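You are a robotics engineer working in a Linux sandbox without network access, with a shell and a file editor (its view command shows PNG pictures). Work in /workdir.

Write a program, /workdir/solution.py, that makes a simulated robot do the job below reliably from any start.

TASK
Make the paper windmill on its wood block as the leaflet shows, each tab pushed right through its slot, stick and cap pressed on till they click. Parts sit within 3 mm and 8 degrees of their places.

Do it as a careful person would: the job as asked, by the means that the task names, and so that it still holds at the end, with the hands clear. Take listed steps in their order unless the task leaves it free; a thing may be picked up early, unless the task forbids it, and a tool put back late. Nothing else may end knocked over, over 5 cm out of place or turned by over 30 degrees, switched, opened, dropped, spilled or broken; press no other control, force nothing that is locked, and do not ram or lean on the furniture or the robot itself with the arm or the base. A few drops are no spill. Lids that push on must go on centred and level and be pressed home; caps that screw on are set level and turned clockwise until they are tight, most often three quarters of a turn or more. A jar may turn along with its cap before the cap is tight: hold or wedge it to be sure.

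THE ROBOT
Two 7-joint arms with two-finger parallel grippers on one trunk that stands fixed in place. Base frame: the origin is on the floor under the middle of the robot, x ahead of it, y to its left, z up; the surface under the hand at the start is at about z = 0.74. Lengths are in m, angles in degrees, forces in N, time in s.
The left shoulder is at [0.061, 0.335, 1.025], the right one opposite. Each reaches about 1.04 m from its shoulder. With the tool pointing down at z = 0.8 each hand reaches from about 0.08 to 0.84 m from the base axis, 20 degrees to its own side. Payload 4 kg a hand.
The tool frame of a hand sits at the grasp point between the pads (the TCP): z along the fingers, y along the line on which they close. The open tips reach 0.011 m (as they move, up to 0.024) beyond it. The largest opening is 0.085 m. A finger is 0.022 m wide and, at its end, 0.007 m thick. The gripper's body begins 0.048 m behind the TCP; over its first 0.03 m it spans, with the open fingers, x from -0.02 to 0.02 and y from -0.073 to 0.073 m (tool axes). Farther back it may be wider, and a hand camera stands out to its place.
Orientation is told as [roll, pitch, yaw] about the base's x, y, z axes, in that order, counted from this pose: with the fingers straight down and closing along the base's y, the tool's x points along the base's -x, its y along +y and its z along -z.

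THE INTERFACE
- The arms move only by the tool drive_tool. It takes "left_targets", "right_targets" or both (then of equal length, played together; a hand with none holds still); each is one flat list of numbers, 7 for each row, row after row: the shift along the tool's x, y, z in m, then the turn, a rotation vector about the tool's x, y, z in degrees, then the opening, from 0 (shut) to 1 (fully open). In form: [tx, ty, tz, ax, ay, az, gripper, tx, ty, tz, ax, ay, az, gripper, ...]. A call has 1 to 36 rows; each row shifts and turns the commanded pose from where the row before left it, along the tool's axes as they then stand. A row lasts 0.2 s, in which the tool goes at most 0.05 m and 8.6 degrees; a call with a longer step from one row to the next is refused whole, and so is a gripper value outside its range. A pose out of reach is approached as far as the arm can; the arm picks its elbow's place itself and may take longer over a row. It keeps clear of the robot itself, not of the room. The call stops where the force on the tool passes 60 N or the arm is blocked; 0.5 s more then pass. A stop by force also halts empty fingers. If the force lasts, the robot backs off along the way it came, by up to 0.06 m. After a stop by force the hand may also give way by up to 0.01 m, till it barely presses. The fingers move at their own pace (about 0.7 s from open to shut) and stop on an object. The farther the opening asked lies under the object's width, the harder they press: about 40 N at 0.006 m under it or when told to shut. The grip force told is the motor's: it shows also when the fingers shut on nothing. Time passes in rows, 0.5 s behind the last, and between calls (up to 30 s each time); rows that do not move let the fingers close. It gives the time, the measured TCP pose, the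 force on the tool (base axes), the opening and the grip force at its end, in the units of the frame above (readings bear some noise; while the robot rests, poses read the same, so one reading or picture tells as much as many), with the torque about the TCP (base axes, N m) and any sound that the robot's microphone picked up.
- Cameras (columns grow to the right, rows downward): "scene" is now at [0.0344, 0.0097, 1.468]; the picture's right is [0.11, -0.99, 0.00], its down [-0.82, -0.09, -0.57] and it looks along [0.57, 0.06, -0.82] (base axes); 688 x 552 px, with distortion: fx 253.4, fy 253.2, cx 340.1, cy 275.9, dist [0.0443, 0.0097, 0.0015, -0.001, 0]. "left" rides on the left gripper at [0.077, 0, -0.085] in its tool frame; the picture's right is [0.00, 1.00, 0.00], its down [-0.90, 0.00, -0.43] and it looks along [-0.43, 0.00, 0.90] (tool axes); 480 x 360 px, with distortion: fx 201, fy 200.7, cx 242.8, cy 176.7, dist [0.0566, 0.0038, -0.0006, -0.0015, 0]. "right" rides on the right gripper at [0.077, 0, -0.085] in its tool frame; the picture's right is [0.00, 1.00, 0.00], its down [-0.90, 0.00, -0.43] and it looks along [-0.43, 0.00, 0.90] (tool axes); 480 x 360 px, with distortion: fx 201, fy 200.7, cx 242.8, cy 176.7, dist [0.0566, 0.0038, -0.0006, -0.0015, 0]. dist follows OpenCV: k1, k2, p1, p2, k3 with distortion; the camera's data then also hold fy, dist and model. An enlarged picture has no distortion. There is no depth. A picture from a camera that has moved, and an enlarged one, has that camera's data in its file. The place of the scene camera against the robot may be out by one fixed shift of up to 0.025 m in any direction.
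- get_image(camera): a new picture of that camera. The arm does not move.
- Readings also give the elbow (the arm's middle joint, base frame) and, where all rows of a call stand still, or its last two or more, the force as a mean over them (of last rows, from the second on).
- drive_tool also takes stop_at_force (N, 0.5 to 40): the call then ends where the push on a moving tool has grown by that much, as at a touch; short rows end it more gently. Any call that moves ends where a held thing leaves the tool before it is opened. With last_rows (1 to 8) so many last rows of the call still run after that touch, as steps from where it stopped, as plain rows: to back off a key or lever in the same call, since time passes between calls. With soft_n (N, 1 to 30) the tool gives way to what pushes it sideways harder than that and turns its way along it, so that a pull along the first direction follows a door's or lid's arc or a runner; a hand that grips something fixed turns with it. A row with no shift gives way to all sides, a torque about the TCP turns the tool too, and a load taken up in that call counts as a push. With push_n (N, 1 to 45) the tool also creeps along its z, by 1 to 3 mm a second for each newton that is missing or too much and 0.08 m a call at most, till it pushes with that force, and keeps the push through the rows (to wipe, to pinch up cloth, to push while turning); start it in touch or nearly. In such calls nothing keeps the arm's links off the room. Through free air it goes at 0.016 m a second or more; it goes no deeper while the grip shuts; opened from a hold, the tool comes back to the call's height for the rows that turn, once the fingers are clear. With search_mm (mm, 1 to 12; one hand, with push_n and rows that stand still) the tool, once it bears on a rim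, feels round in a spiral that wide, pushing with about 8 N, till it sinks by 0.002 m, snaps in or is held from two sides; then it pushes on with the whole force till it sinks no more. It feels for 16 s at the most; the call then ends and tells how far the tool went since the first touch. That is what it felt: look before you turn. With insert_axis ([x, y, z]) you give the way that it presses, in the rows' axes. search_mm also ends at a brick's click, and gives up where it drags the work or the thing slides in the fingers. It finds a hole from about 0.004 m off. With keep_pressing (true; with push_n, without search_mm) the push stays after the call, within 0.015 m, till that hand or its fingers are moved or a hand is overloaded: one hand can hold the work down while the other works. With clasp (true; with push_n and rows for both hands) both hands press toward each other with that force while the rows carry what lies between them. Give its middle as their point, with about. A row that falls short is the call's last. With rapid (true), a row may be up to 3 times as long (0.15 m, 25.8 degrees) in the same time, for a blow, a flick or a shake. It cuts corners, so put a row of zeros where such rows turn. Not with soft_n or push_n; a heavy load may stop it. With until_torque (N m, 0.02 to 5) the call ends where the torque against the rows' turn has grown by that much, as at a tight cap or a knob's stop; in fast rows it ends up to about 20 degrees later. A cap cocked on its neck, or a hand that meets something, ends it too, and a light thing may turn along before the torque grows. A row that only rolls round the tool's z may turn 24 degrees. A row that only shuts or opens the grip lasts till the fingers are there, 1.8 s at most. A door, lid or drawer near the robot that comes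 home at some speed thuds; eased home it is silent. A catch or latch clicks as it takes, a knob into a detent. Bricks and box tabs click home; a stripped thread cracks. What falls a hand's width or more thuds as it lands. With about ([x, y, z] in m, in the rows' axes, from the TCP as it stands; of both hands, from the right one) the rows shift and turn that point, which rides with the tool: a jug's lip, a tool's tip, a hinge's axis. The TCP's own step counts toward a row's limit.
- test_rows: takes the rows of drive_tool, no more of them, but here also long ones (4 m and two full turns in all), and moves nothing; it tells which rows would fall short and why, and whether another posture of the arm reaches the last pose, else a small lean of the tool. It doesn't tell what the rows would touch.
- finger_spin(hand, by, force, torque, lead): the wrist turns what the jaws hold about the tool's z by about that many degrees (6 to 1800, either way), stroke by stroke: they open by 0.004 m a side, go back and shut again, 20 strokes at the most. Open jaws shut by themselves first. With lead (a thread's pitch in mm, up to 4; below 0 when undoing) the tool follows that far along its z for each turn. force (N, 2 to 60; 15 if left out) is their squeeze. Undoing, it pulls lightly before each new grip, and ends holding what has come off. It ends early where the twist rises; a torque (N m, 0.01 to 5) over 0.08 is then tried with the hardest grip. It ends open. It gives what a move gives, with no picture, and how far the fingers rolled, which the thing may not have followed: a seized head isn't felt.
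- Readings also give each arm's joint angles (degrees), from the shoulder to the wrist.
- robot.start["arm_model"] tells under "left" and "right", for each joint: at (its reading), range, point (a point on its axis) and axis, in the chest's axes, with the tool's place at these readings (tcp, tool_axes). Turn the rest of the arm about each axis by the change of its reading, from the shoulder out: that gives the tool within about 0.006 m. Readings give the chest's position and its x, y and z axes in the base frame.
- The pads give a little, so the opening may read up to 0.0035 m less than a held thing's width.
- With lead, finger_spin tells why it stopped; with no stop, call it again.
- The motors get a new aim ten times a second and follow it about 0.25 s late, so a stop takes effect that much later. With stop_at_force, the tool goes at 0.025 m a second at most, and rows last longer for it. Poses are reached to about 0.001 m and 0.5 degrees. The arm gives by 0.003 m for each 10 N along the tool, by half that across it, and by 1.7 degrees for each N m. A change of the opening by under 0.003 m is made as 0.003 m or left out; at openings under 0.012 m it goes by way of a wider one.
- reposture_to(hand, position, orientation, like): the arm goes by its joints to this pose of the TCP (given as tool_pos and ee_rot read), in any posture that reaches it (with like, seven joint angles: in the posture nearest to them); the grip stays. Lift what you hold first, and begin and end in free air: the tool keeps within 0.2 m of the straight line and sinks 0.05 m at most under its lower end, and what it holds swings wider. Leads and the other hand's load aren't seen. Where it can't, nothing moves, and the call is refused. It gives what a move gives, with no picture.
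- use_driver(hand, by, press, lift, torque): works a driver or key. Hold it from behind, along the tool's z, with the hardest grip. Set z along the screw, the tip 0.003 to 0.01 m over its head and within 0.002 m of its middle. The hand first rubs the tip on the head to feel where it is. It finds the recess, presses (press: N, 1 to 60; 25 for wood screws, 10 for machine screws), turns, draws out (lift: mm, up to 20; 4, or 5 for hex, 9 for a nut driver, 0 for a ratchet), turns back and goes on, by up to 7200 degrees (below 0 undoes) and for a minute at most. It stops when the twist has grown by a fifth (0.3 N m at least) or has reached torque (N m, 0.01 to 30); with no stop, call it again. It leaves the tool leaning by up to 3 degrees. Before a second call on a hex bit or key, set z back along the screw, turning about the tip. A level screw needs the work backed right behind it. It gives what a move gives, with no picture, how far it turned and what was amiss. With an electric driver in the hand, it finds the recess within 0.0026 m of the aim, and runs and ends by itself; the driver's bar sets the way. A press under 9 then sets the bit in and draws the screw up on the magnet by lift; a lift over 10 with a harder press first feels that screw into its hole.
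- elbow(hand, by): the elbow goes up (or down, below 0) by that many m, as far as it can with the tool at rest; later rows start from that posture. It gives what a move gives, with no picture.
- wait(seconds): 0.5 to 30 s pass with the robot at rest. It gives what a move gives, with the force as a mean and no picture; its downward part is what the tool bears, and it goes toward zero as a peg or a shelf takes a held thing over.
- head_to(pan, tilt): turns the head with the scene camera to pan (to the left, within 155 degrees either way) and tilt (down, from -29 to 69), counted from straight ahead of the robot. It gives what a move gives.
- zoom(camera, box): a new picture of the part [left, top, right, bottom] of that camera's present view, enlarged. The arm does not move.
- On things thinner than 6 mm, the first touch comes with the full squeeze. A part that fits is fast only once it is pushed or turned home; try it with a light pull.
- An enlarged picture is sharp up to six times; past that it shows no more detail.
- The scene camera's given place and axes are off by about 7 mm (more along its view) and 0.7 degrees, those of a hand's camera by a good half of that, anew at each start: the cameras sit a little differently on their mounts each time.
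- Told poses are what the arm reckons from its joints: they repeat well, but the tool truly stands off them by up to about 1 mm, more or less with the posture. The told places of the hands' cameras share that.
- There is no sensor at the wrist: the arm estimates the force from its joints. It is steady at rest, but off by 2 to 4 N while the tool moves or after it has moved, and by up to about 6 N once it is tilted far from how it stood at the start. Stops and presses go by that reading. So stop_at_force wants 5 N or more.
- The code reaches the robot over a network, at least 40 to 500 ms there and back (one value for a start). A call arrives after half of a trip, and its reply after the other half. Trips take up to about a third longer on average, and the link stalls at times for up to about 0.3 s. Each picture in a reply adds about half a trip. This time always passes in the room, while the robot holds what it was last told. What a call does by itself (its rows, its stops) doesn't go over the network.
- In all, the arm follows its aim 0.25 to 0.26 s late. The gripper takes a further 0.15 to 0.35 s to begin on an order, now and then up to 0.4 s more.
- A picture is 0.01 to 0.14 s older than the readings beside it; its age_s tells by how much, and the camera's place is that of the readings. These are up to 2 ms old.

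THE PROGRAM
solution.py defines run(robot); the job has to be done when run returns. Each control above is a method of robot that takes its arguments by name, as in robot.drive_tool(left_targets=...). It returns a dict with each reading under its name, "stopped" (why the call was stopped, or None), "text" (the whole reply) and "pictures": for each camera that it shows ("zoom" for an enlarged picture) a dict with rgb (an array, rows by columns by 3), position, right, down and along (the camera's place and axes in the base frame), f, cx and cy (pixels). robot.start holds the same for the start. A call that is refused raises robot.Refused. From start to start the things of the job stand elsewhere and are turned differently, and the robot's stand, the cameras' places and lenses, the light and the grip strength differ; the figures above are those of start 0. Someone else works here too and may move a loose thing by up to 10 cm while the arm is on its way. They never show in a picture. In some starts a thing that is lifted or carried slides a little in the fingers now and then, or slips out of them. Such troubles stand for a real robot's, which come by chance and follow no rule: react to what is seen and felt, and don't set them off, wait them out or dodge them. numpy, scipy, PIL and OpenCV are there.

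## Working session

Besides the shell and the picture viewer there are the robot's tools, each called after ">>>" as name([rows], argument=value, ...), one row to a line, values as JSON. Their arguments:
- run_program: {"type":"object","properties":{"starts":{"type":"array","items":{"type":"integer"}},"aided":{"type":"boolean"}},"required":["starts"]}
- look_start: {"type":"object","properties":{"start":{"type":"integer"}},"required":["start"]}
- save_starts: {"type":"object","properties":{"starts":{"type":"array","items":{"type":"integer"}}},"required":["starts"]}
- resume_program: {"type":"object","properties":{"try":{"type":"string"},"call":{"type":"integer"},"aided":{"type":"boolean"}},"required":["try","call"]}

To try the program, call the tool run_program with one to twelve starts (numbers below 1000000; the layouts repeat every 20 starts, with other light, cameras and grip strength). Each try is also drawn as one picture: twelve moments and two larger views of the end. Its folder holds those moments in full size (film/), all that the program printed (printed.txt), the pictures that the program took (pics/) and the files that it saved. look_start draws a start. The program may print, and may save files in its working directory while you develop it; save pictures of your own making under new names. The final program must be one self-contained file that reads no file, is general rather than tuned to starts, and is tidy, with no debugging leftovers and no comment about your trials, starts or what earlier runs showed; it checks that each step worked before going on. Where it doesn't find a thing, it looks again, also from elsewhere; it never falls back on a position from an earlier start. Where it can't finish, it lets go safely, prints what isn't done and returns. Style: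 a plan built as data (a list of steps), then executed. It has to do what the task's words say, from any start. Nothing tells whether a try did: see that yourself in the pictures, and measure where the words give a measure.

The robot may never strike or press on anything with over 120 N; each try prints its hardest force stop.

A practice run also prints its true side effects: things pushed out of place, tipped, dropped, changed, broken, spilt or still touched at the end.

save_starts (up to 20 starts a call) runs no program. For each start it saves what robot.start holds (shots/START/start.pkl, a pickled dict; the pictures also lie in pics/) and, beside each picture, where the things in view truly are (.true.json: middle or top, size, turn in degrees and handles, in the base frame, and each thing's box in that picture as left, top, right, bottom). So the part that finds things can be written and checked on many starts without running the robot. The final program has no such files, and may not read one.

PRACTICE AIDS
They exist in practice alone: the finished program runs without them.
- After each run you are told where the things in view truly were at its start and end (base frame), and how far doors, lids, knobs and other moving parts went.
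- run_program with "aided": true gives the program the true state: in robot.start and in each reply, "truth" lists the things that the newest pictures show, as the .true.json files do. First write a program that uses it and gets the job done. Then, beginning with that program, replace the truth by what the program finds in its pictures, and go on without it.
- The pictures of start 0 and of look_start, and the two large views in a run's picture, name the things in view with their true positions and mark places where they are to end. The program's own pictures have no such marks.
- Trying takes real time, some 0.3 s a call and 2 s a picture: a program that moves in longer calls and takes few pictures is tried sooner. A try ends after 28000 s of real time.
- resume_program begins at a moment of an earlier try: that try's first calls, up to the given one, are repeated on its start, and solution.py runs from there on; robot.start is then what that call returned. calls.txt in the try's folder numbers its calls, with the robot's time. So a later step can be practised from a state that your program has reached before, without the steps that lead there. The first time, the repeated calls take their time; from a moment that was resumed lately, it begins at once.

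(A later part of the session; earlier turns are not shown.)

>>> resume_program(try="031_start29", call=58, aided=true)

```text
start 29: the program crashed; ended at 205 s after 57 calls; force stops 0; side effects: none; picture: runs/035_start29/film.png
truly, at the start (base frame, m): hub bead middle [0.388, 0.231, 0.757], turned 89.0 degrees; hub bead middle [0.608, 0.297, 0.757], turned -152.0 degrees; windmill card middle [0.475, 0.015, 0.776], turned -45.0 degrees; pinned stick middle [0.477, 0.18, 0.781], turned 0.0 degrees; pin cap middle [0.615, 0.222, 0.76], turned 46.0 degrees; windmill card fourth tip middle [0.421, -0.071, 0.776], turned to -0.0 degrees (shut 149.0, open 0.0); windmill card fourth vane middle [0.461, -0.057, 0.776], turned to -0.0 degrees (shut 80.0, open 0.0); windmill card first tip middle [0.561, -0.039, 0.776], turned to -0.0 degrees (shut 149.0, open 0.0); paper windmill board middle [0.475, -0.105, 0.765], turned -90.0 degrees; windmill card third vane middle [0.403, 0.029, 0.776], turned to -0.0 degrees (shut 80.0, open 0.0); windmill card first vane middle [0.547, 0.001, 0.776], turned to -0.0 degrees (shut 80.0, open 0.0); windmill card second tip middle [0.529, 0.101, 0.776], turned to -0.0 degrees (shut 149.0, open 0.0); windmill card third tip middle [0.389, 0.069, 0.776], turned to -0.0 degrees (shut 149.0, open 0.0); windmill card second vane middle [0.489, 0.087, 0.776], turned to -0.0 degrees (shut 80.0, open 0.0); bamboo handle middle [0.475, -0.398, 0.791], turned -90.0 degrees
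truly, at the end (base frame, m): hub bead middle [0.388, 0.231, 0.757], turned 89.0 degrees; hub bead middle [0.474, -0.224, 0.8], turned 75.0 degrees; windmill card middle [0.475, 0.015, 0.776], turned -45.0 degrees; pinned stick middle [0.475, -0.286, 0.811], turned -90.0 degrees; pin cap middle [0.615, 0.222, 0.76], turned 46.0 degrees; bamboo handle middle [0.476, -0.398, 0.795], turned -90.0 degrees; paper windmill board middle [0.475, -0.105, 0.765], turned -90.0 degrees; windmill card fourth tip middle [0.421, -0.071, 0.776], turned to -0.0 degrees (shut 149.0, open 0.0); windmill card fourth vane middle [0.461, -0.057, 0.776], turned to -0.0 degrees (shut 80.0, open 0.0); windmill card first tip middle [0.561, -0.039, 0.776], turned to -0.0 degrees (shut 149.0, open 0.0); windmill card first vane middle [0.547, 0.001, 0.776], turned to -0.0 degrees (shut 80.0, open 0.0); windmill card third vane middle [0.403, 0.029, 0.776], turned to -0.0 degrees (shut 80.0, open 0.0); windmill card third tip middle [0.389, 0.069, 0.776], turned to -0.0 degrees (shut 149.0, open 0.0); windmill card second vane middle [0.489, 0.087, 0.776], turned to -0.0 degrees (shut 80.0, open 0.0); windmill card second tip middle [0.529, 0.101, 0.776], turned to -0.0 degrees (shut 149.0, open 0.0); paper windmill leaflet middle [0.828, -0.212, 0.873], turned -108.0 degrees
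truly, parts that move: windmill card fourth tip turns from 149 (shut) to 0 (open) degrees: -0 at the start, -0 to -0 on the way, -0 at the end; windmill card fourth vane turns from 80 (shut) to 0 (open) degrees: -0 at the start, -0 to -0 on the way, -0 at the end; windmill card first tip turns from 149 (shut) to 0 (open) degrees: -0 at the start, -0 to -0 on the way, -0 at the end; windmill card third vane turns from 80 (shut) to 0 (open) degrees: -0 at the start, -0 to -0 on the way, -0 at the end; windmill card first vane turns from 80 (shut) to 0 (open) degrees: -0 at the start, -0 to -0 on the way, -0 at the end; windmill card second tip turns from 149 (shut) to 0 (open) degrees: -0 at the start, -0 to -0 on the way, -0 at the end; windmill card third tip turns from 149 (shut) to 0 (open) degrees: -0 at the start, -0 to -0 on the way, -0 at the end; windmill card second vane turns from 80 (shut) to 0 (open) degrees: -0 at the start, -0 to -0 on the way, -0 at the end
[('bamboo handle', [0.475, -0.398, 0.791], 0, -90.0), ('pinned stick', [0.475, -0.287, 0.809], 0, -90.0)]
[('bamboo handle', [0.475, -0.398, 0.791], 0, -90.0), ('pinned stick', [0.475, -0.287, 0.81], 0, -90.0)]
[('bamboo handle', [0.476, -0.402, 0.795], 2, -89.0), ('pinned stick', [0.474, -0.291, 0.811], 2, -89.0)]
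Traceback (most recent call last):
  File "solution.py", line 1694, in run
    hold_handle(job); show(); let_handle_go(job); show()
    ~~~~~~~~~~~^^^^^
  File "solution.py", line 1054, in hold_handle
    raise Failed("the handle has come out of its pocket")
<run_path>.Failed: the handle has come out of its pocket
```

```bash
cd /workdir; wc -l src/*.py dev/*.py; cat dev/mk.sh; cat dev/t1.py; cat dev/dbg.py
```

```text
    15 src/a_head.py
   473 src/b_core.py
   326 src/c_vision.py
   402 src/d_job.py
    90 src/e_card.py
   248 src/f_fold.py
    69 src/z_plan.py
   101 dev/base.py
    59 dev/dbg.py
    17 dev/e1.py
    27 dev/e2.py
    32 dev/e3.py
    14 dev/e4.py
    29 dev/e5.py
    42 dev/e6.py
    35 dev/e7.py
    36 dev/e8.py
    28 dev/e9.py
     8 dev/ed.py
    34 dev/fake.py
    46 dev/kin.py
    26 dev/lib.py
    15 dev/mont.py
     8 dev/show.py
    11 dev/t1.py
    11 dev/t2.py
    35 dev/vis.py
    12 dev/x1.py
     8 dev/x2.py
    14 dev/x3.py
    10 dev/x4.py
  2281 total
#!/bin/bash
# mk.sh TAIL [job.pkl|-] [FIRST] [LAST] -> solution.py with debug hooks
cd /workdir
cat src/*.py dev/dbg.py > solution.py
if [ -f "$2" ]; then echo "BLOB='$(base64 -w0 $2)'" >> solution.py; else echo "BLOB=None" >> solution.py; fi
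echo "FIRST,LAST=${3:-0},${4:-99}" >> solution.py
cat $1 >> solution.py
python3 -m pyflakes solution.py 2>/dev/null | grep -v 'imported but' ; python3 -c "compile(open('/workdir/solution.py').read(),'s','exec')"
import traceback
_perform=perform
def run(robot):
    job=load_job(robot,BLOB) if BLOB else Job(robot)
    for i in range(FIRST,min(LAST,len(PLAN)-1)+1):
        TAG[0]='s%d'%i
        try: ok=perform(job,PLAN[i])
        except Exception: print(traceback.format_exc()[-700:]); return
        if not ok: print('NOT DONE',PLAN[i].what); return
        save_job(job,'s%d'%i)
    print('FINISHED')

# ---- development hooks (not part of the final program)
import pickle, os, time
from PIL import Image
_count=[0]; TAG=['']
_call=Link.call
def _logged(self, control, **a):
    r=_call(self, control, **a); _count[0]+=1
    for k,p in (r.get('pictures') or {}).items():
        side=a.get('camera','scene')
        tool=Rotation.from_euler("xyz", self.readings[side+'_ee_rot'], degrees=True).as_matrix() @ DOWNWARD if side!='scene' else np.eye(3)
        os.makedirs('v',exist_ok=True)
        pickle.dump(dict(pic=p,tool=tool,side=side,read={k:v for k,v in self.readings.items() if k!='pictures'}),open('v/%03d_%s.pkl'%(_count[0],TAG[0]),'wb'))
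    if control in ('drive_tool','reposture_to','elbow','wait'):
        R=self.readings
        with open('log.txt','a') as f:
            for h in ('left','right'):
                if h+'_targets' in a or a.get('hand')==h: print(_count[0],TAG[0],R['t'],h[0],len(a.get(h+'_targets',[]))//7,np.round(1000*np.array(R[h+'_tool_pos']),1),R[h+'_ee_rot'],'w',R[h+'_grip_width'],'F',R[h+'_wrist_force'],'J',np.round(R[h+'_joint angles']).astype(int),'E',np.round(1000*np.array(R[h+'_elbow'])).astype(int),r.get('stopped') or '',*[l for l in r['text'].splitlines() if l.startswith('heard')],file=f)
    if r.get('stopped'): print('   call',_count[0],r['stopped'][:90])
    return r
Link.call=_logged
def truth(link,name,all=False):
    o=[t for t in link.readings.get('truth',[]) if t['name']==name]
    return o if all else (o[0] if o else None)
def state(h):
    r=h.link.readings
    print('  ',h.side,'t',r['t'],'tip',h.pose.tip.round(1),'w',round(h.width,1),'F',h.reading('wrist_force'),'J',h.reading('joint angles').round().astype(int))
np.set_printoptions(linewidth=200,suppress=True,precision=2)
def note(*a):
    with open('notes.txt','a') as f: print('#%d'%_count[0],*[round(float(x),2) if isinstance(x,(float,np.floating)) else x for x in a],file=f)
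_print=print
def print(*a,**k):
    if 'file' not in k: note(*a)
    _print(*a,**k)
_settle=Hand.settle
def _s(self,goal):
    n=_count[0]; _settle(self,goal)
    if not self.is_at(goal,1.3): note('settle',_count[0]-n,self.pose.tip-goal.tip,rotvec_of(self.rot@goal.rot.T))
Hand.settle=_s
import base64
def save_job(job,name):
    d={k:(tuple(v) if isinstance(v,Frame) else v) for k,v in job.__dict__.items() if k not in('link','left','right','loose')}
    d={k:('F',v) if isinstance(job.__dict__[k],Frame) else ('V',v) for k,v in d.items()}
    d['_h']={h.side:(h.mount,h.gap,h.joints.__dict__) for h in (job.left,job.right)}; d['_p']=(job.left.pressing,job.right.pressing,job.link.clicks)
    d['_pics']={k:{a:b for a,b in p.items() if a!='rgb'} for k,p in job.link.robot.start['pictures'].items()}
    d['_start']={k:job.link.robot.start[k] for k in ('arm_model','chest position')}; d['_n']=_count[0]; d['_read']={k:v for k,v in job.link.readings.items() if k!='pictures'}
    pickle.dump(d,open('job_%s.pkl'%name,'wb')); note('== saved',name,'t',job.link.readings['t'])
def load_job(robot,blob):
    d=pickle.loads(base64.b64decode(blob)); robot.start.update({**d.pop('_read'),**robot.start,**d.pop('_start')}); robot.start['pictures']=d.pop('_pics'); _count[0]=d.pop('_n')
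    job=Job(robot); job.left.pressing,job.right.pressing,job.link.clicks=d.pop('_p',(False,False,0))
    for side,(m,g,j) in d.pop('_h').items(): h=getattr(job,side); h.mount,h.gap=m,g; h.joints.__dict__.update(j)
    for k,(t,v) in d.items(): setattr(job,k,Frame(*v) if t=='F' else v)
    return job
def hinges(job,tag):
    l=job.link.readings; d={t['name']:t for t in l.get('truth',[])}
    n=('first','second','third','fourth')[job.now]
    g=lambda k:d.get('windmill card %s %s'%(n,k),{}).get('now')
    c=d.get('windmill card',{})
    note(str(tag)[:14],*([g('vane'),g('tip'),'tilt',c.get('tilt')] if d else []),'F',round(float(np.linalg.norm(l['right_wrist_force'])),1),'clicks',job.link.clicks)
```

```bash
cd /workdir; cat src/a_head.py src/b_core.py
```

```text
"""Build the paper windmill on its wood block, in the order of the leaflet.

Lengths are in millimetres, angles in degrees and forces in newtons, in the robot's base frame unless said otherwise.
"""
import re
from collections import namedtuple
from functools import lru_cache
from itertools import product

import cv2
import numpy as np
from scipy import ndimage
from scipy.optimize import least_squares, minimize
from scipy.spatial.transform import Rotation


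# ---------------------------------------------------------------- geometry

UP = np.array([0.0, 0.0, 1.0])
DOWNWARD = np.diag([-1.0, 1.0, -1.0])

# A hand's pose: the point midway between the fingertips, the tool's axes as columns, and the opening.
Pose = namedtuple("Pose", "tip rot gap")
# A thing's place: a point of it and its axes as columns.
Frame = namedtuple("Frame", "origin axes")
Box = namedtuple("Box", "frame half")


class Failed(Exception):
    """A step did not work."""


def vec(*values):
    return np.array(values, float)


def unit(v):
    return v / np.linalg.norm(v)


def polar(angle):
    return vec(np.cos(np.radians(angle)), np.sin(np.radians(angle)))


def heading(azimuth):
    return np.append(polar(azimuth), 0.0)


def azimuth_of(v):
    return np.degrees(np.arctan2(v[1], v[0]))


def wrap(angle, period=360.0):
    return (angle + period / 2) % period - period / 2


def turned(rotvec):
    return Rotation.from_rotvec(rotvec, degrees=True).as_matrix()


def rotvec_of(matrix):
    return Rotation.from_matrix(matrix).as_rotvec(degrees=True)


def flat(v):
    return vec(v[0], v[1], 0.0)


def at_height(v, z):
    return vec(v[0], v[1], z)


def attitude(azimuth, lean, camera=180.0):
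    """Tool axes of a hand whose wrist leans towards `azimuth`; its camera is `camera` degrees round from there."""
    return turned(heading(azimuth + 90) * lean) @ turned(UP * (azimuth + camera + 180)) @ DOWNWARD


def swing_and_twist(rot):
    """Split tool axes into the lean from the vertical and the roll of the wrist."""
    axis = np.cross(UP, -rot[:, 2])
    size = np.linalg.norm(axis)
    swing = axis / max(size, 1e-9) * np.degrees(np.arctan2(size, -rot[2, 2]))
    return swing, azimuth_of((turned(-swing) @ rot @ DOWNWARD)[:, 0])


def between(a, b, count, laps=0):
    """`count` even steps from pose a to pose b; the wrist rolls the short way plus so many full laps."""
    (swing0, twist0), (swing1, twist1) = swing_and_twist(a.rot), swing_and_twist(b.rot)
    roll = wrap(twist1 - twist0) + 360 * laps
    return [Pose(a.tip + s * (b.tip - a.tip),
                 turned(swing0 + s * (swing1 - swing0)) @ turned(UP * (twist0 + s * roll)) @ DOWNWARD,
                 a.gap + s * (b.gap - a.gap)) for s in np.arange(1, count + 1) / count]


def subdivided(start, poses, step, turn, laps=0):
    """The poses with enough in between that none is over `step` mm and `turn` degrees from the one before."""
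    fine = []
    for before, after in zip([start, *poses], poses):
        probe = [before, *between(before, after, 12, laps)]
        need = max(max(np.linalg.norm(b.tip - a.tip) / step, np.linalg.norm(tcp_of(b) - tcp_of(a)) / 47,
                       np.linalg.norm(rotvec_of(a.rot.T @ b.rot)) / turn) for a, b in zip(probe, probe[1:]))
        fine += between(before, after, max(1, int(np.ceil(12 * need - 0.02))), laps)
    return fine


def finger_reach(gap):
    """How far the fingertips stand beyond the TCP."""
    return np.sqrt(57.15 ** 2 - (gap / 2 - 5.2) ** 2) - 32.6


def tcp_of(pose):
    return pose.tip - pose.rot[:, 2] * finger_reach(pose.gap)


def shifted(pose, by):
    return pose._replace(tip=pose.tip + by)


def drawn_back(pose, by):
    return shifted(pose, -by * pose.rot[:, 2])


def opened(pose, gap):
    """The same hand with another opening."""
    return Pose(tcp_of(pose) + pose.rot[:, 2] * finger_reach(gap), pose.rot, gap)


def level_frame(origin, azimuth):
    return Frame(origin, turned(UP * azimuth))


def within(frame, u, v, z=0.0):
    return frame.origin + frame.axes @ vec(u, v, z)


def relative(frame, points):
    return (points - frame.origin) @ frame.axes


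def facing(frame):
    return azimuth_of(frame.axes[:, 0])


def carried(thing, before, after):
    """Where a held thing is once the hand has gone from one pose to another."""
    turn = after.rot @ before.rot.T
    return Frame(after.tip + turn @ (thing.origin - before.tip), turn @ thing.axes)


def carrying(pose, thing, goal):
    """The pose that brings a thing, held in the given pose, to `goal`."""
    turn = goal.axes @ thing.axes.T
    return Pose(goal.origin + turn @ (pose.tip - thing.origin), turn @ pose.rot, pose.gap)


def outline(pose):
    """Points on the surface of the fingers, the gripper's body and its camera."""
    finger = [(0, 0), (7, 0), (0, 6), (13, 7), (0, 13), (13, 14), (0, 21), (13, 22), (0, 30), (16, 32), (30, 44), (42, 62)]
    points = [(x, side * (pose.gap / 2 + out), -back) for side in (-1, 1) for x in (-11, -4, 4, 11) for out, back in finger]
    points += product((-20, 20), np.linspace(-73, 73, 9), (-72, -88, -102))
    points += [(*42 * polar(angle), -back) for angle in range(0, 360, 30) for back in range(102, 320, 24)]
    points += product((-55, 65, 82, 100), (-22, 0, 22), (-104, -125, -145))
    return pose.tip + np.array(points) @ pose.rot.T


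def clearance(pose, boxes):
    """The least distance from the hand to any of the boxes; below 0 where they overlap."""
    points, least = outline(pose), np.inf
    for box in boxes:
        beyond = np.abs(relative(box.frame, points)) - box.half
        least = min(least, (np.linalg.norm(np.maximum(beyond, 0), axis=1) + np.minimum(beyond.max(1), 0)).min())
    return least


# ---------------------------------------------------------------- the robot

class View:
    """A picture with the place of its camera; `mount` corrects that place by a shift and a turn in tool axes."""

    def __init__(self, picture, tool=np.eye(3), mount=np.zeros(6)):
        self.picture, self.tool, self.mount = picture, tool, mount
        self.rgb = picture["rgb"]
        self.origin = 1000 * np.asarray(picture["position"]) + tool @ mount[:3]
        self.axes = turned(tool @ mount[3:]) @ np.column_stack([picture[k] for k in ("right", "down", "along")])
        self.matrix = np.array([[picture["f"], 0, picture["cx"]],
                                [0, picture.get("fy", picture["f"]), picture["cy"]], [0, 0, 1.0]])
        self.lens = np.asarray(picture.get("dist", np.zeros(5)), float)

    def remounted(self, mount):
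        return View(self.picture, self.tool, mount)

    def project(self, points):
        local = (np.asarray(points) - self.origin) @ self.axes
        x, y = (local[..., i] / np.maximum(local[..., 2], 1e-3) for i in (0, 1))
        k1, k2, p1, p2, k3 = self.lens
        r2 = x * x + y * y
        radial = 1 + r2 * (k1 + r2 * (k2 + r2 * k3))
        bent = np.stack([x * radial + 2 * p1 * x * y + p2 * (r2 + 2 * x * x),
                         y * radial + 2 * p2 * x * y + p1 * (r2 + 2 * y * y)], -1)
        return bent * np.diag(self.matrix)[:2] + self.matrix[:2, 2]

    def ray(self, pixel):
        x, y = cv2.undistortPoints(np.array([[pixel]], float), self.matrix, self.lens)[0, 0]
        return unit(self.axes @ vec(x, y, 1))

    def towards(self, point, z):
        """Where the line of sight through `point` meets the level z."""
        sight = point - self.origin
        return self.origin + sight * (z - self.origin[2]) / sight[2]

    def plan(self, centre, half, grain, axes=np.eye(3)):
        return Plan(self, centre, half, grain, axes)


class Plan:
    """A picture redrawn to scale on a plane: columns run along axes[:, 0], rows along axes[:, 1]."""

    def __init__(self, view, centre, half, grain, axes):
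        self.centre, self.grain, self.axes = centre, grain, axes
        self.middle = np.round(np.broadcast_to(half, 2) / grain).astype(int)
        self.x, self.y = np.meshgrid(*(np.arange(-n, n + 1) * grain for n in self.middle))
        pixels = view.project(centre + self.x[..., None] * axes[:, 0] + self.y[..., None] * axes[:, 1])
        pixels = np.clip(pixels, -10, 1e4).astype(np.float32)
        self.rgb = cv2.remap(view.rgb.astype(np.float32), pixels, None, cv2.INTER_LINEAR, borderMode=cv2.BORDER_REPLICATE)
        self.seen = ((pixels >= 0) & (pixels <= np.array(view.rgb.shape[1::-1]) - 1)).all(-1)

    def point(self, column, row):
        return self.centre + self.axes[:, :2] @ ((vec(column, row) - self.middle) * self.grain)


class Link:
    """The robot's controls, with its latest readings and the clicks it has heard."""

    def __init__(self, robot):
        self.robot, self.readings, self.clicks = robot, dict(robot.start), 0

    def call(self, control, **arguments):
        try:
            reply = getattr(self.robot, control)(**arguments)
        except self.robot.Refused as refusal:
            raise Failed(f"{control} was refused: {refusal}") from None
        self.readings.update(reply)
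        heard = " ".join(line for line in reply["text"].splitlines() if line.startswith("heard"))
        self.clicks += heard.count("click") + heard.count("snap")
        return reply


class Joints:
    """Kinematics of one arm, to foresee how well it follows a path."""

    def __init__(self, start, side):
        model, chest = start["arm_model"][side], np.array(start["chest position"])
        self.home, self.limits = np.array(model["at"]), np.array(model["range"])
        self.points, self.axes = 1000 * (np.array(model["point"]) + chest), np.array(model["axis"])
        self.tcp, self.rot = 1000 * (np.array(model["tcp"]) + chest), np.array(model["tool_axes"]).T
        self.left_bound = np.inf

    def forward(self, angles):
        rot, shift, points, axes = np.eye(3), np.zeros(3), [], []
        for point, axis, turn in zip(self.points, self.axes, turned(self.axes * (angles - self.home)[:, None])):
            points.append(rot @ point + shift)
            axes.append(rot @ axis)
            shift, rot = shift + rot @ (point - turn @ point), rot @ turn
        return rot @ self.tcp + shift, rot @ self.rot, np.array(points), np.array(axes)

    def room(self, angles):
        """How far, in degrees, a posture is from the joints' limits, a stretched elbow and the bound on the left."""
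        to_limits = np.minimum(angles - self.limits[:, 0], self.limits[:, 1] - angles) - vec(10, 0, 10, 0, 15, 0, 10)
        return min(to_limits.min(), angles[3] - 15, (self.left_bound - self.forward(angles)[2][3:, 1].max()) / 3)

    def follow(self, angles, poses, elbow_up=False):
        """The joint angles at each of the poses, as they come with least motion; cut short at a pose out of reach."""
        track = []
        for pose in poses:
            goal = tcp_of(pose)
            for attempt in range(10):
                tcp, rot, points, axes = self.forward(angles)
                error = np.r_[(goal - tcp) / 300, np.radians(rotvec_of(pose.rot @ rot.T))]
                if attempt and np.linalg.norm(error) < 0.004:
                    break
                jacobian = np.r_[np.cross(axes, tcp - points).T / 300, axes.T]
                inverse = jacobian.T @ np.linalg.inv(jacobian @ jacobian.T + 1e-3 * np.eye(6))
                lift = np.r_[np.cross(axes[:3], points[3] - points[:3])[:, 2], 0, 0, 0, 0] / 1500 * (elbow_up and attempt == 0)
                angles = angles + np.clip(np.degrees(inverse @ (error - jacobian @ lift) + lift), -20, 20)
            else:
                break
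            track.append(angles)
        return track

    def rooms_along(self, angles, poses, elbow_up=False):
        """The room at each of the poses; the way out of a tight start is not counted."""
        rooms = np.array([self.room(q) for q in self.follow(angles, poses, elbow_up)] + [-180.0] * len(poses))[:len(poses)]
        leaving = np.logical_and.accumulate(rooms[:-1] > self.room(angles) - 2)
        return np.r_[np.where(leaving, np.maximum(rooms[:-1], 20), rooms[:-1]), rooms[-1]]

    def posture(self, goal):
        """The plain elbow-up posture for a pose, or None where it is out of reach."""
        wrist = tcp_of(goal) - 310 * goal.rot[:, 2] - self.points[1]
        angles = vec(azimuth_of(wrist) * self.axes[0, 2], 25, 0, 85, 0, 70, 0)
        tcp, rot = self.forward(angles)[:2]
        poses = between(Pose(tcp, rot, 85.0), goal, 10)
        track = self.follow(angles, poses, elbow_up=True)
        if len(track) < len(poses):
            return None
        plain = wrap(track[-1])
        flipped = wrap(plain * vec(1, 1, 1, 1, 1, -1, 1) + vec(0, 0, 0, 0, 180, 0, 180))
        return plain if self.room(plain) > min(10, self.room(flipped)) else flipped

    def ease(self, *poses):
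        """The least room that the plain postures for these poses have."""
        postures = [self.posture(pose) for pose in poses]
        return min(-180.0 if q is None else self.room(q) for q in postures)


class Hand:
    """One arm with its gripper and camera."""

    def __init__(self, link, side):
        self.link, self.side = link, side
        self.mount = np.zeros(6)
        self.gap, self.taken_at, self.pressing = 85.0, None, False
        self.joints = Joints(link.robot.start, side)

    def reading(self, name):
        return np.array(self.link.readings[f"{self.side}_{name}"], float)

    @property
    def tcp(self):
        return 1000 * self.reading("tool_pos")

    @property
    def rot(self):
        return Rotation.from_euler("xyz", self.reading("ee_rot"), degrees=True).as_matrix() @ DOWNWARD

    @property
    def angles(self):
        return self.reading("joint angles")

    @property
    def width(self):
        return 1000 * float(self.reading("grip_width"))

    @property
    def pose(self):
        return Pose(self.tcp + self.rot[:, 2] * finger_reach(self.gap), self.rot, self.gap)

    def move(self, *poses, step=45.0, turn=8.0, **options):
        """Drive through the poses in straight lines; returns why the move was stopped, or None."""
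        ahead, self.pressing = subdivided(self.pose, poses, step, turn), False
        while ahead:
            rows, tcp, rot = [], self.tcp, self.rot
            for pose in ahead[:36]:
                rows += [*(rot.T @ (tcp_of(pose) - tcp) / 1000), *rotvec_of(rot.T @ pose.rot), pose.gap / 85]
                tcp, rot, self.gap = tcp_of(pose), pose.rot, pose.gap
            stopped = self.link.call("drive_tool", **{f"{self.side}_targets": [float(x) for x in rows]}, **options)["stopped"]
            # Fingers that were only touching something come off it with a stop that means nothing.
            brushed = stopped and self.taken_at is None and re.search(r"row (\d+).*held thing left", stopped)
            if stopped and not brushed:
                return stopped
            ahead = ahead[int(brushed[1]) if brushed else 36:]
            ahead[:1] = subdivided(self.pose, ahead[:1], 47, 8.4)
        return None

    def go(self, *poses, **options):
        """Drive through the poses, which lie in free air."""
        stopped = self.move(*poses, **options)
        if stopped:
            raise Failed(f"the {self.side} hand was stopped on its way: {stopped}")

    def settle(self, goal):
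        """Go to a pose nearby and come to rest there."""
        self.go(goal, goal)
        if not self.is_at(goal, 1.3):
            self.go(goal, goal)

    def feel(self, goal, force=12.0, step=1.0):
        """Creep towards `goal`; tells whether the hand touched something."""
        return self.move(goal, step=step, stop_at_force=force) is not None

    def bear_down(self, goal, step=1.0):
        """Go slowly to `goal`, which the arm's give makes a gentle push; returns how far the hand stays above it."""
        self.go(goal, goal, step=step)
        return self.pose.tip[2] - goal.tip[2]

    def press(self, force, keep=False, rows=8):
        """Press straight down; with `keep`, go on pressing until this hand is moved."""
        self.link.call("drive_tool", **{f"{self.side}_targets": ([0.0] * 6 + [self.gap / 85]) * rows},
                       push_n=force, insert_axis=(-self.rot[2]).tolist(), keep_pressing=keep)
        self.pressing = keep

    def grip(self, gap):
        self.link.call("drive_tool", **{f"{self.side}_targets": [0.0] * 6 + [gap / 85]})
        self.gap = gap

    def take(self, gap, width, what):
        """Shut the fingers on a thing of that width, and remember where it came from."""
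        self.grip(gap)
        self.taken_at = self.pose
        if not self.holds(width):
            raise Failed(f"the fingers missed {what}")

    def holds(self, width):
        return abs(self.width - width) < 3.5

    def release(self, gap):
        self.grip(gap)
        self.taken_at = None

    def rise(self, by, step=12.0):
        self.go(shifted(self.pose, UP * by), step=step)

    def ways(self, start, goal):
        """Ways from pose to pose, the wrist rolling either way: direct, and with an empty hand also by way of the upright."""
        for laps in (0, 1, -1):
            yield subdivided(start, [goal], 45, 8, laps), 0
            half = between(start, goal, 2, laps)[0]
            out = flat(half.tip - self.joints.points[1])
            upright = Pose(half.tip + unit(out) * (np.clip(np.linalg.norm(out), 400, 600) - np.linalg.norm(out)),
                           turned(-swing_and_twist(half.rot)[0]) @ half.rot, half.gap)
            roll = wrap(swing_and_twist(goal.rot)[1] - swing_and_twist(start.rot)[1]) + 360 * laps
            if abs(roll) < 350 and self.taken_at is None:
                yield subdivided(start, [upright, goal], 45, 8), 8

    def travel(self, goal, height=-np.inf):
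        """Go up to `height`, across and down to `goal`, raising the elbow where the arm runs out of room."""
        if self.is_at(goal, 1.5) and self.gap == goal.gap:
            return
        up, over = (pose._replace(tip=at_height(pose.tip, max(height, pose.tip[2]))) for pose in (self.pose, goal))
        rise = subdivided(self.pose, [up], 45, 8) if height > self.pose.tip[2] + 2 else []
        sink = subdivided(over, [goal, goal], 45, 8)
        enough = np.clip(self.joints.ease(goal) - 5, -2, 8)
        ahead = max(((min(self.joints.rooms_along(self.angles, rise + way + sink, True).min(), 20) - len(way) / 4 - cost, rise + way + sink)
                     for way, cost in self.ways(up, over)), key=lambda rating: rating[0])[1]
        raised = False
        while ahead:
            easy = np.logical_and.accumulate(self.joints.rooms_along(self.angles, ahead) > enough).sum()
            count = len(ahead) if easy == len(ahead) <= 24 else min(easy - 3, 16)
            if count > 0:
                self.go(*ahead[:count], step=47, turn=8.4)
                ahead, raised = ahead[count:], False
            elif raised:
                break
            else:
                self.link.call("elbow", hand=self.side, by=0.2)
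                raised = True
        if not self.is_at(goal):
            self.rearrange(goal, height)

    def is_at(self, pose, within_mm=4.0):
        turn = np.linalg.norm(rotvec_of(self.rot @ pose.rot.T))
        return np.linalg.norm(self.pose.tip - pose.tip) < within_mm and turn < within_mm / 2

    def rearrange(self, goal, height):
        """Go to `goal` by the joints, which gets the arm out of an awkward posture."""
        up, over = (pose._replace(tip=at_height(pose.tip, max(height + 50, pose.tip[2])), gap=self.gap) for pose in (self.pose, goal))
        like = self.joints.posture(over)
        if like is None:
            raise Failed(f"a pose is out of the {self.side} hand's reach")
        self.move(up)
        self.link.call("reposture_to", hand=self.side, position=(tcp_of(over) / 1000).tolist(), like=like.tolist(),
                       orientation=Rotation.from_matrix(over.rot @ DOWNWARD).as_euler("xyz", degrees=True).tolist())
        self.move(goal, goal)
        if not self.is_at(goal):
            raise Failed(f"the {self.side} hand did not get to where it was sent")

    def snap(self):
        return View(self.link.call("get_image", camera=self.side)["pictures"][self.side], self.rot, self.mount)

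    def look(self, centre, radius):
        """An enlarged picture of the ball of that radius round `centre`."""
        eye, axes = self.eye(self.pose)
        lens = self.link.robot.start["pictures"][self.side]
        local = (centre - eye) @ axes
        middle = local[:2] / local[2] * lens["f"] + vec(lens["cx"], lens["cy"])
        half = np.clip(lens["f"] * radius * np.linalg.norm(local) / local[2] ** 2, 30, 180) * vec(4 / 3, 1)
        middle = np.clip(middle, half, vec(480, 360) - half)
        box = np.round(np.r_[middle - half, middle + half]).astype(int).tolist()
        return View(self.link.call("zoom", camera=self.side, box=box)["pictures"]["zoom"], self.rot, self.mount)

    def eye(self, pose):
        """The place and axes of the camera with the hand in that pose."""
        axes = np.column_stack([(0, 1, 0), (-0.903, 0, -0.43), (-0.43, 0, 0.903)])
        return tcp_of(pose) + pose.rot @ (vec(77, 0, -85) + self.mount[:3]), pose.rot @ axes

    def viewpoint(self, eye, rot, gap=85.0):
        """The pose with these tool axes that puts the camera at `eye`."""
        pose = Pose(np.zeros(3), rot, gap)
        return shifted(pose, eye - self.eye(pose)[0])
```

```bash
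cd /workdir; cat src/c_vision.py
```

```text
# ---------------------------------------------------------------- the kit

# The card, in its own axes: u runs from the middle along the cut of a vane, v is a quarter turn on.
SLOT_AT, SLOT_HALF = (20.0, 10.7), (4.6, 8.1)
CHECKER_CORNERS = [(23.5, 23.5), (23.45, 70.3), (70.4, 23.5)]
VANE_HINGE, VANE_LENGTH, CARD_THICK, CARD_CORNER, CHECKER = 43.8, 35.9, 1.0, 139.5, 46.9
# Regions of it, by their least and greatest (u, v), and the angle of a vane whose tab is right through.
STRIP, TIP, SHUT_ANGLE = ((5, -41), (125, -3)), ((82, 3), (122, 58)), 80.0

# The stick, along its length from the middle, and the handle, along its length from the end with the pegs.
STICK_HALF, STICK_THICK, STICK_HOLES, STICK_PIN, PIN_LENGTH = (74.6, 9.0), 2.3, (18.0, 58.0), -61.75, 34.7
HANDLE_PEGS, PEG_HEIGHT = (11.7, 51.7), 5.0

# The board's fixtures, from the middle of the card on its pad: name, middle and half sizes.
BOARD_TOP, TABLE_TOP, BLOCK_TOP = -25.0, -36.0, 15.0
FIXTURES = [((0, -120, -30.5), (170, 420, 5.5), 0), ((0, 0, -13), (52, 52, 12), 45), ((0, -300, -5), (24, 85, 20), 0),
            ((-54, 165, -19), (4, 20, 6), 0), ((49.5, 165, -19), (4, 20, 6), 0),
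            ((0, 240, -21), (2, 2, 5), 0), ((-70, 240, -21), (2, 2, 5), 0)]

# `bare` is how much of a part's foot the fingers leave free.
Kind = namedtuple("Kind", "name width height bare")
BEAD, CAP = Kind("bead", 18.0, 12.0, 2.0), Kind("cap", 16.0, 18.0, 4.0)
# How high above the stick the second bead and the cap come to rest.
BEAD_REST, CAP_REST = BEAD.height + CARD_THICK, 2 * BEAD.height + CARD_THICK

# A bead or the cap as seen: its middle, and whether it is "upright", "upside down" or "lying" along an azimuth.
Part = namedtuple("Part", "kind middle stance azimuth")


def quarter_turned(frame, quarters):
    return Frame(frame.origin, frame.axes @ turned(UP * 90 * quarters))


def ridge_of(vane_angle):
    """Where the hinge between a vane and its tip is, as (u, z)."""
    return vec(VANE_HINGE, 0) + VANE_LENGTH * polar(vane_angle)


def tip_plane(vane, vane_angle):
    """The frame of a tip whose tab is in the slot; its points keep the (u, v) that they have on the flat card."""
    slope = 229.3 + 0.48 * (vane_angle - SHUT_ANGLE)
    u, z = ridge_of(vane_angle) - (VANE_HINGE + VANE_LENGTH) * polar(slope)
    return Frame(within(vane, u, 0, z), vane.axes @ turned(vec(0, -slope, 0)))


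def turned_nearest(card, azimuth):
    """The same card, counted from the vane that points most nearly that way."""
    return quarter_turned(card, round(wrap(azimuth - facing(card)) / 90))


# ---------------------------------------------------------------- finding things in pictures

def grid(half, grain):
    n = np.round(np.broadcast_to(half, 2) / grain).astype(int)
    return np.meshgrid(np.arange(-n[0], n[0] + 1) * grain, np.arange(-n[1], n[1] + 1) * grain)


def soft(depth, grain):
    """A shape from how deep each point lies inside it, with edges one grain wide."""
    return np.clip(0.5 + depth / grain, 0, 1)


def peak(before, top, after):
    return (before - after) / (2 * (before - 2 * top + after) - 1e-9)


def match(view, frame, shape, half, channel, slack, grain, either_sign=False):
    """Slide a shape over the frame's plane by up to `slack`; returns its best place and the correlation there."""
    plan = view.plan(frame.origin, np.add(half, slack), grain, frame.axes)
    pattern = soft(shape(*grid(half, grain)), grain).astype(np.float32)
    if not plan.seen.any():
        return frame.origin, 0.0
    image = np.where(plan.seen, channel(plan.rgb), np.median(channel(plan.rgb)[plan.seen]))
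    image = image + 1e-3 * (np.indices(image.shape).sum(0) % 2)
    scores = cv2.matchTemplate(image.astype(np.float32), pattern, cv2.TM_CCOEFF_NORMED)
    scores = np.abs(scores) if either_sign else scores
    row, column = np.unravel_index(scores.argmax(), scores.shape)
    if not (0 < row < scores.shape[0] - 1 and 0 < column < scores.shape[1] - 1):
        return frame.origin, 0.0
    place = plan.point(column + peak(*scores[row, column - 1:column + 2]) + pattern.shape[1] // 2,
                       row + peak(*scores[row - 1:row + 2, column]) + pattern.shape[0] // 2)
    return place, scores[row, column]


def search(view, near, azimuths, shape, half, channel, slack, grain):
    """The best level frame for a shape among these azimuths, and the correlation there."""
    found = [match(view, level_frame(near, a), shape, half, channel, slack, grain) for a in azimuths]
    scores = [score for _, score in found]
    best = int(np.argmax(scores))
    fine = peak(*scores[best - 1:best + 2]) * (azimuths[1] - azimuths[0]) if 0 < best < len(scores) - 1 else 0
    return level_frame(found[best][0], azimuths[best] + fine), scores[best]


def ink(rgb):
    """1 where the picture is much less blue than the card, 0 on the card."""
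    return np.clip((0.75 - rgb[..., 2] / max(np.percentile(rgb[..., 2], 80), 1)) / 0.35, 0, 1)


def red_ink(rgb):
    return np.clip((rgb[..., 0] - rgb[..., 2]) / (rgb[..., 0] + rgb[..., 2] + 10) / 0.3, 0, 1)


def brightness(rgb):
    return rgb[..., 0] / 255


def pale(rgb):
    """1 on pale wood, 0 on the board and on dark wood."""
    return np.clip((rgb[..., 1] / max(np.percentile(rgb[..., 1], 90), 1) - 0.5) / 0.3, 0, 1)


def greenness(rgb):
    return rgb[..., 1] / 255


def colour_of(kind, rgb):
    """Above 0 where the picture has the colour of a bead or of the cap."""
    r, g, b = np.moveaxis(rgb, -1, 0)
    if kind is BEAD:
        return np.minimum((b - g) / (b + g + 15) - 0.12, (b - r) / (b + r + 15) - 0.1)
    return np.minimum((g - b) / (g + b + 15) - 0.42, g / (r + 15) - 0.5)


def slot_shape(u, v):
    return np.minimum(SLOT_HALF[0] - np.abs(u), SLOT_HALF[1] - np.abs(v))


def corner_shape(u, v):
    return np.abs(u) - np.abs(v)


def hub_shape(x, y):
    return np.max([slot_shape(u - SLOT_AT[0], v - SLOT_AT[1]) for u, v in ((x, y), (y, -x), (-x, -y), (-y, x))], 0)


def stick_shape(x, y):
    return STICK_HALF[1] - np.hypot(np.maximum(np.abs(x) - STICK_HALF[0] + STICK_HALF[1], 0), y)


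def hole_shape(x, y):
    return np.hypot(x, y) - 2.2


def find_hub(view, near, slack):
    """The card's frame from its four slots, sought on the level of `near`; its turn is known up to quarter turns."""
    card, score = max((search(view, near, np.arange(0, 90, 4.5), hub_shape, 28, channel, slack, 0.8) for channel in (ink, red_ink)),
                      key=lambda found: found[1])
    return card if score > 0.5 else None


def card_marks(view, card, slack):
    """The slots and checker corners that are in view: their places on the card and in the picture."""
    marks = []
    for quarter, spot in product(range(4), [SLOT_AT, *CHECKER_CORNERS]):
        axes = quarter_turned(card, quarter).axes
        frame = Frame(within(Frame(card.origin, axes), *spot), axes)
        if not view.plan(frame.origin, 8, 8, axes).seen.all():
            continue
        point, score = (match(view, frame, slot_shape, np.add(SLOT_HALF, 2.5), ink, slack, 0.25) if spot == SLOT_AT else
                        match(view, frame, corner_shape, 5.5, brightness, slack, 0.25, either_sign=True))
        if score > 0.75:
            marks.append((turned(UP * 90 * quarter) @ vec(*spot, 0), view.project(point)))
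    return marks


def fit_card(views, guesses, calibrate=False, level=True):
    """The card's frame from pictures of it, and with `calibrate` also how the camera sits on its hand."""
    card, mount = guesses[0], views[0].mount

    def unpack(x):
        return Frame(card.origin + x[:3], turned(x[3:6] * vec(not level, not level, 1)) @ card.axes), mount + x[6:] * calibrate

    def misfit(x):
        frame, seat = unpack(x)
        errors = []
        for view, seen in zip(views, marks):
            points = frame.origin + np.array([spot for spot, _ in seen]) @ frame.axes.T
            scale = np.linalg.norm(frame.origin - view.origin) / view.matrix[0, 0]
            errors += list((view.remounted(seat).project(points) - np.array([pixel for _, pixel in seen])).ravel() * scale)
        return np.r_[errors, x * 1e-3]

    for slack in (4.5, 2.0):
        marks = [card_marks(view, guess, slack) for view, guess in zip(views, guesses)]
        if min(map(len, marks)) < 4:
            raise Failed("too little of the card is in view")
        fit = least_squares(misfit, np.zeros(12), loss="soft_l1", f_scale=0.3)
        card, mount = unpack(fit.x)
        views, guesses = [view.remounted(mount) for view in views], [card] * len(views)
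    if np.median(np.abs(fit.fun[:-12])) > 0.6:
        raise Failed("the pictures of the card do not agree")
    return card, mount


@lru_cache(maxsize=None)
def checker_pairs(region, reach):
    """Pairs of points on the card that mirror each other in an edge of its pattern; the first ones are all of one shade."""
    pairs = []
    for line, along, off, side in product(range(-1, 4), np.arange(-70, 140, 3.0), np.linspace(reach / 5, reach, 4), (1, -1)):
        shade = np.sin(np.pi * along / CHECKER) * (-1) ** line
        across = line * CHECKER + np.sign(shade) * vec(off, -off) * np.sqrt(2)
        pair = np.column_stack([across + along, side * (across - along)]) / 2
        if abs(shade) > 0.15 and (region[0] < pair).all() and (pair < region[1]).all() and np.abs(pair).sum(1).max() < CARD_CORNER - 3:
            pairs.append(pair)
    return np.array(pairs)


def chequered(view, frame, region, reach):
    """How well a region of the card shows its pattern if it lies in that frame: 1, or -1 with the shades swapped."""
    pixels = view.project(frame.origin + checker_pairs(region, reach) @ frame.axes[:, :2].T)
    one, other = ndimage.map_coordinates(view.rgb[..., 0], pixels.T[::-1], float, order=1, cval=np.nan)
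    return np.nan_to_num(np.tanh((one - other) / (one + other + 10) / 0.04)).mean()


def strips_seen(view, card, reach):
    """The same for the four strips that never fold; a quarter turn swaps their shades."""
    return np.mean([chequered(view, quarter_turned(card, quarter), STRIP, reach) * (-1) ** quarter for quarter in range(4)])


def find_wheel(view, guess, shade):
    """The frame of the card on the pin, flat or folded and perhaps a little tilted, within a quarter turn of `guess`."""
    def frame(x):
        return Frame(guess.origin + flat(x), turned(flat(x[2:])) @ turned(UP * (facing(guess) + x[4])))

    def misfit(x, reach=2):
        return -shade * strips_seen(view, frame(x), reach)

    def fit(tilt):
        x = min((vec(0, 0, *tilt, turn) for turn in range(-90, 90, 2)), key=lambda x: misfit(x, 6))
        for reach in (6, 2):
            simplex = x + np.r_[np.zeros((1, 5)), np.eye(5)] * reach / 3
            x = minimize(misfit, x, (reach,), "Nelder-Mead", options={"initial_simplex": simplex, "xatol": 0.05, "fatol": 0.01}).x
        return x

    best = min(map(fit, ((0, 0), (3, 0), (-3, 0), (0, 3), (0, -3))), key=misfit)
    note("wheel", best, -misfit(best))
    return frame(best) if misfit(best) < -0.28 else None


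def fold_angle(view, vane):
    """The angle of a vane whose tab is in its slot, from where its tip is seen; 0 if the tip is not seen there."""
    angles = np.arange(66.0, 89.0)
    scores = np.array([abs(chequered(view, tip_plane(vane, angle), TIP, 2.5)) for angle in angles])
    return angles[scores > scores.max() - 0.04].mean() if scores.max() > 0.75 else 0.0


def fold_angles(view, wheel):
    return np.array([fold_angle(view, quarter_turned(wheel, number)) for number in range(4)])


def find_holes(view, stick, slack):
    """The stick's frame, on its top face, from its two holes; their spacing tells how far away it is."""
    found = [match(view, Frame(within(stick, x, 0), stick.axes), hole_shape, 4.5, greenness, slack, 0.1) for x in STICK_HOLES]
    (near, far), scores = zip(*found)
    scale = (STICK_HOLES[1] - STICK_HOLES[0]) / np.linalg.norm(far - near)
    if min(scores) < 0.7 or abs(scale - 1) > 0.15:
        return None
    near, far = (view.origin + (hole - view.origin) * scale for hole in (near, far))
    return level_frame(near - unit(far - near) * STICK_HOLES[0], azimuth_of(far - near))


def find_stick(view, near, slack):
    """The stick's frame wherever it lies within `slack` of `near`; x runs from the pin to the holes."""
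    stick, score = search(view, near, np.arange(0, 180, 3.0), stick_shape, np.add(STICK_HALF, 6), pale, slack, 1.2)
    if score < 0.55:
        return None
    return find_holes(view, stick, 7) or find_holes(view, quarter_turned(stick, 2), 7)


def edge(view, frame, u, v, towards, reach, lanes):
    """Near (u, v), where the picture brightens most on a way that runs at the angle `towards` in the frame."""
    plan = view.plan(within(frame, u, v), (reach, lanes[1]), 0.1, frame.axes @ turned(UP * towards))
    profile = greenness(plan.rgb)[np.abs(plan.y[:, 0]) >= lanes[0]].mean(0)
    return plan.point(np.argmax(ndimage.gaussian_filter1d(profile, 4, order=1, mode="nearest")), plan.middle[1])


def find_handle(view, guess):
    """The frame of the handle's top at its end with the pegs; x runs along the handle."""
    def shape(x, y):
        return np.minimum(x + 12, 5 - np.abs(y))

    frame, score = search(view, within(guess, 12, 0), facing(guess) + np.arange(-15, 16, 3.0), shape, (24, 10), greenness, 30, 0.8)
    frame = Frame(edge(view, frame, -12, 0, 0, 20, (2.6, 4.2)), frame.axes)
    near, far = ((edge(view, frame, u, -5, 90, 2.5, (0, 4)) + edge(view, frame, u, 5, -90, 2.5, (0, 4))) / 2 for u in (5, 60))
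    frame = level_frame(near, azimuth_of(far - near))
    return Frame(edge(view, frame, -5, 0, 0, 3, (2.6, 4.2)), frame.axes) if score > 0.7 else None


def find_pin(view, stick):
    """The foot of the pin, from the round end of the stick beside it."""
    def shape(x, y):
        return stick_shape(x + STICK_PIN, y)

    pin, score = match(view, Frame(within(stick, STICK_PIN, 0), stick.axes), shape, (16, 13), greenness, 5, 0.15)
    return pin if score > 0.7 else None


def blobs(view, kind, near, half, grain):
    """Patches with the colour and about the size of a bead or the cap, as (middle, mask, plan), nearest first."""
    plan = view.plan(near, half, grain)
    mask = ndimage.binary_opening((colour_of(kind, plan.rgb) > 0) & plan.seen, iterations=max(1, int(0.8 / grain)))
    labels, count = ndimage.label(mask)
    found = []
    for label in range(1, count + 1):
        points = np.argwhere(labels == label)[:, ::-1]
        if 60 < len(points) * grain ** 2 < 1200:
            hull = cv2.fillConvexPoly(np.zeros(mask.shape, np.uint8), cv2.convexHull(points), 1) > 0
            found.append((plan.point(*ndimage.center_of_mass(hull)[::-1]), hull, plan))
    return sorted(found, key=lambda blob: np.linalg.norm(blob[0] - near))


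def describe(view, kind, middle):
    """How a bead or the cap stands, from a picture taken straight above it."""
    found = blobs(view, kind, middle, 20, 0.15)
    if not found:
        return None
    _, hull, plan = found[0]
    points = np.argwhere(hull)[:, ::-1].astype(np.float32)
    if hull.sum() > 0.87 * np.pi * cv2.minEnclosingCircle(points)[1] ** 2:
        row, column = ndimage.center_of_mass(hull)
        radius = np.hypot(plan.x - plan.x[0, int(column)], plan.y - plan.y[int(row), 0])
        holed = np.median(plan.rgb[radius < 1.2].sum(-1)) < 0.6 * np.median(plan.rgb[abs(radius - 5) < 1].sum(-1))
        return Part(kind, middle, "upside down" if kind is CAP and holed else "upright", 0.0)
    _, (length, breadth), azimuth = cv2.minAreaRect(points)
    return Part(kind, middle, "lying", azimuth if (length > breadth) == (kind.height > kind.width) else azimuth + 90)
```

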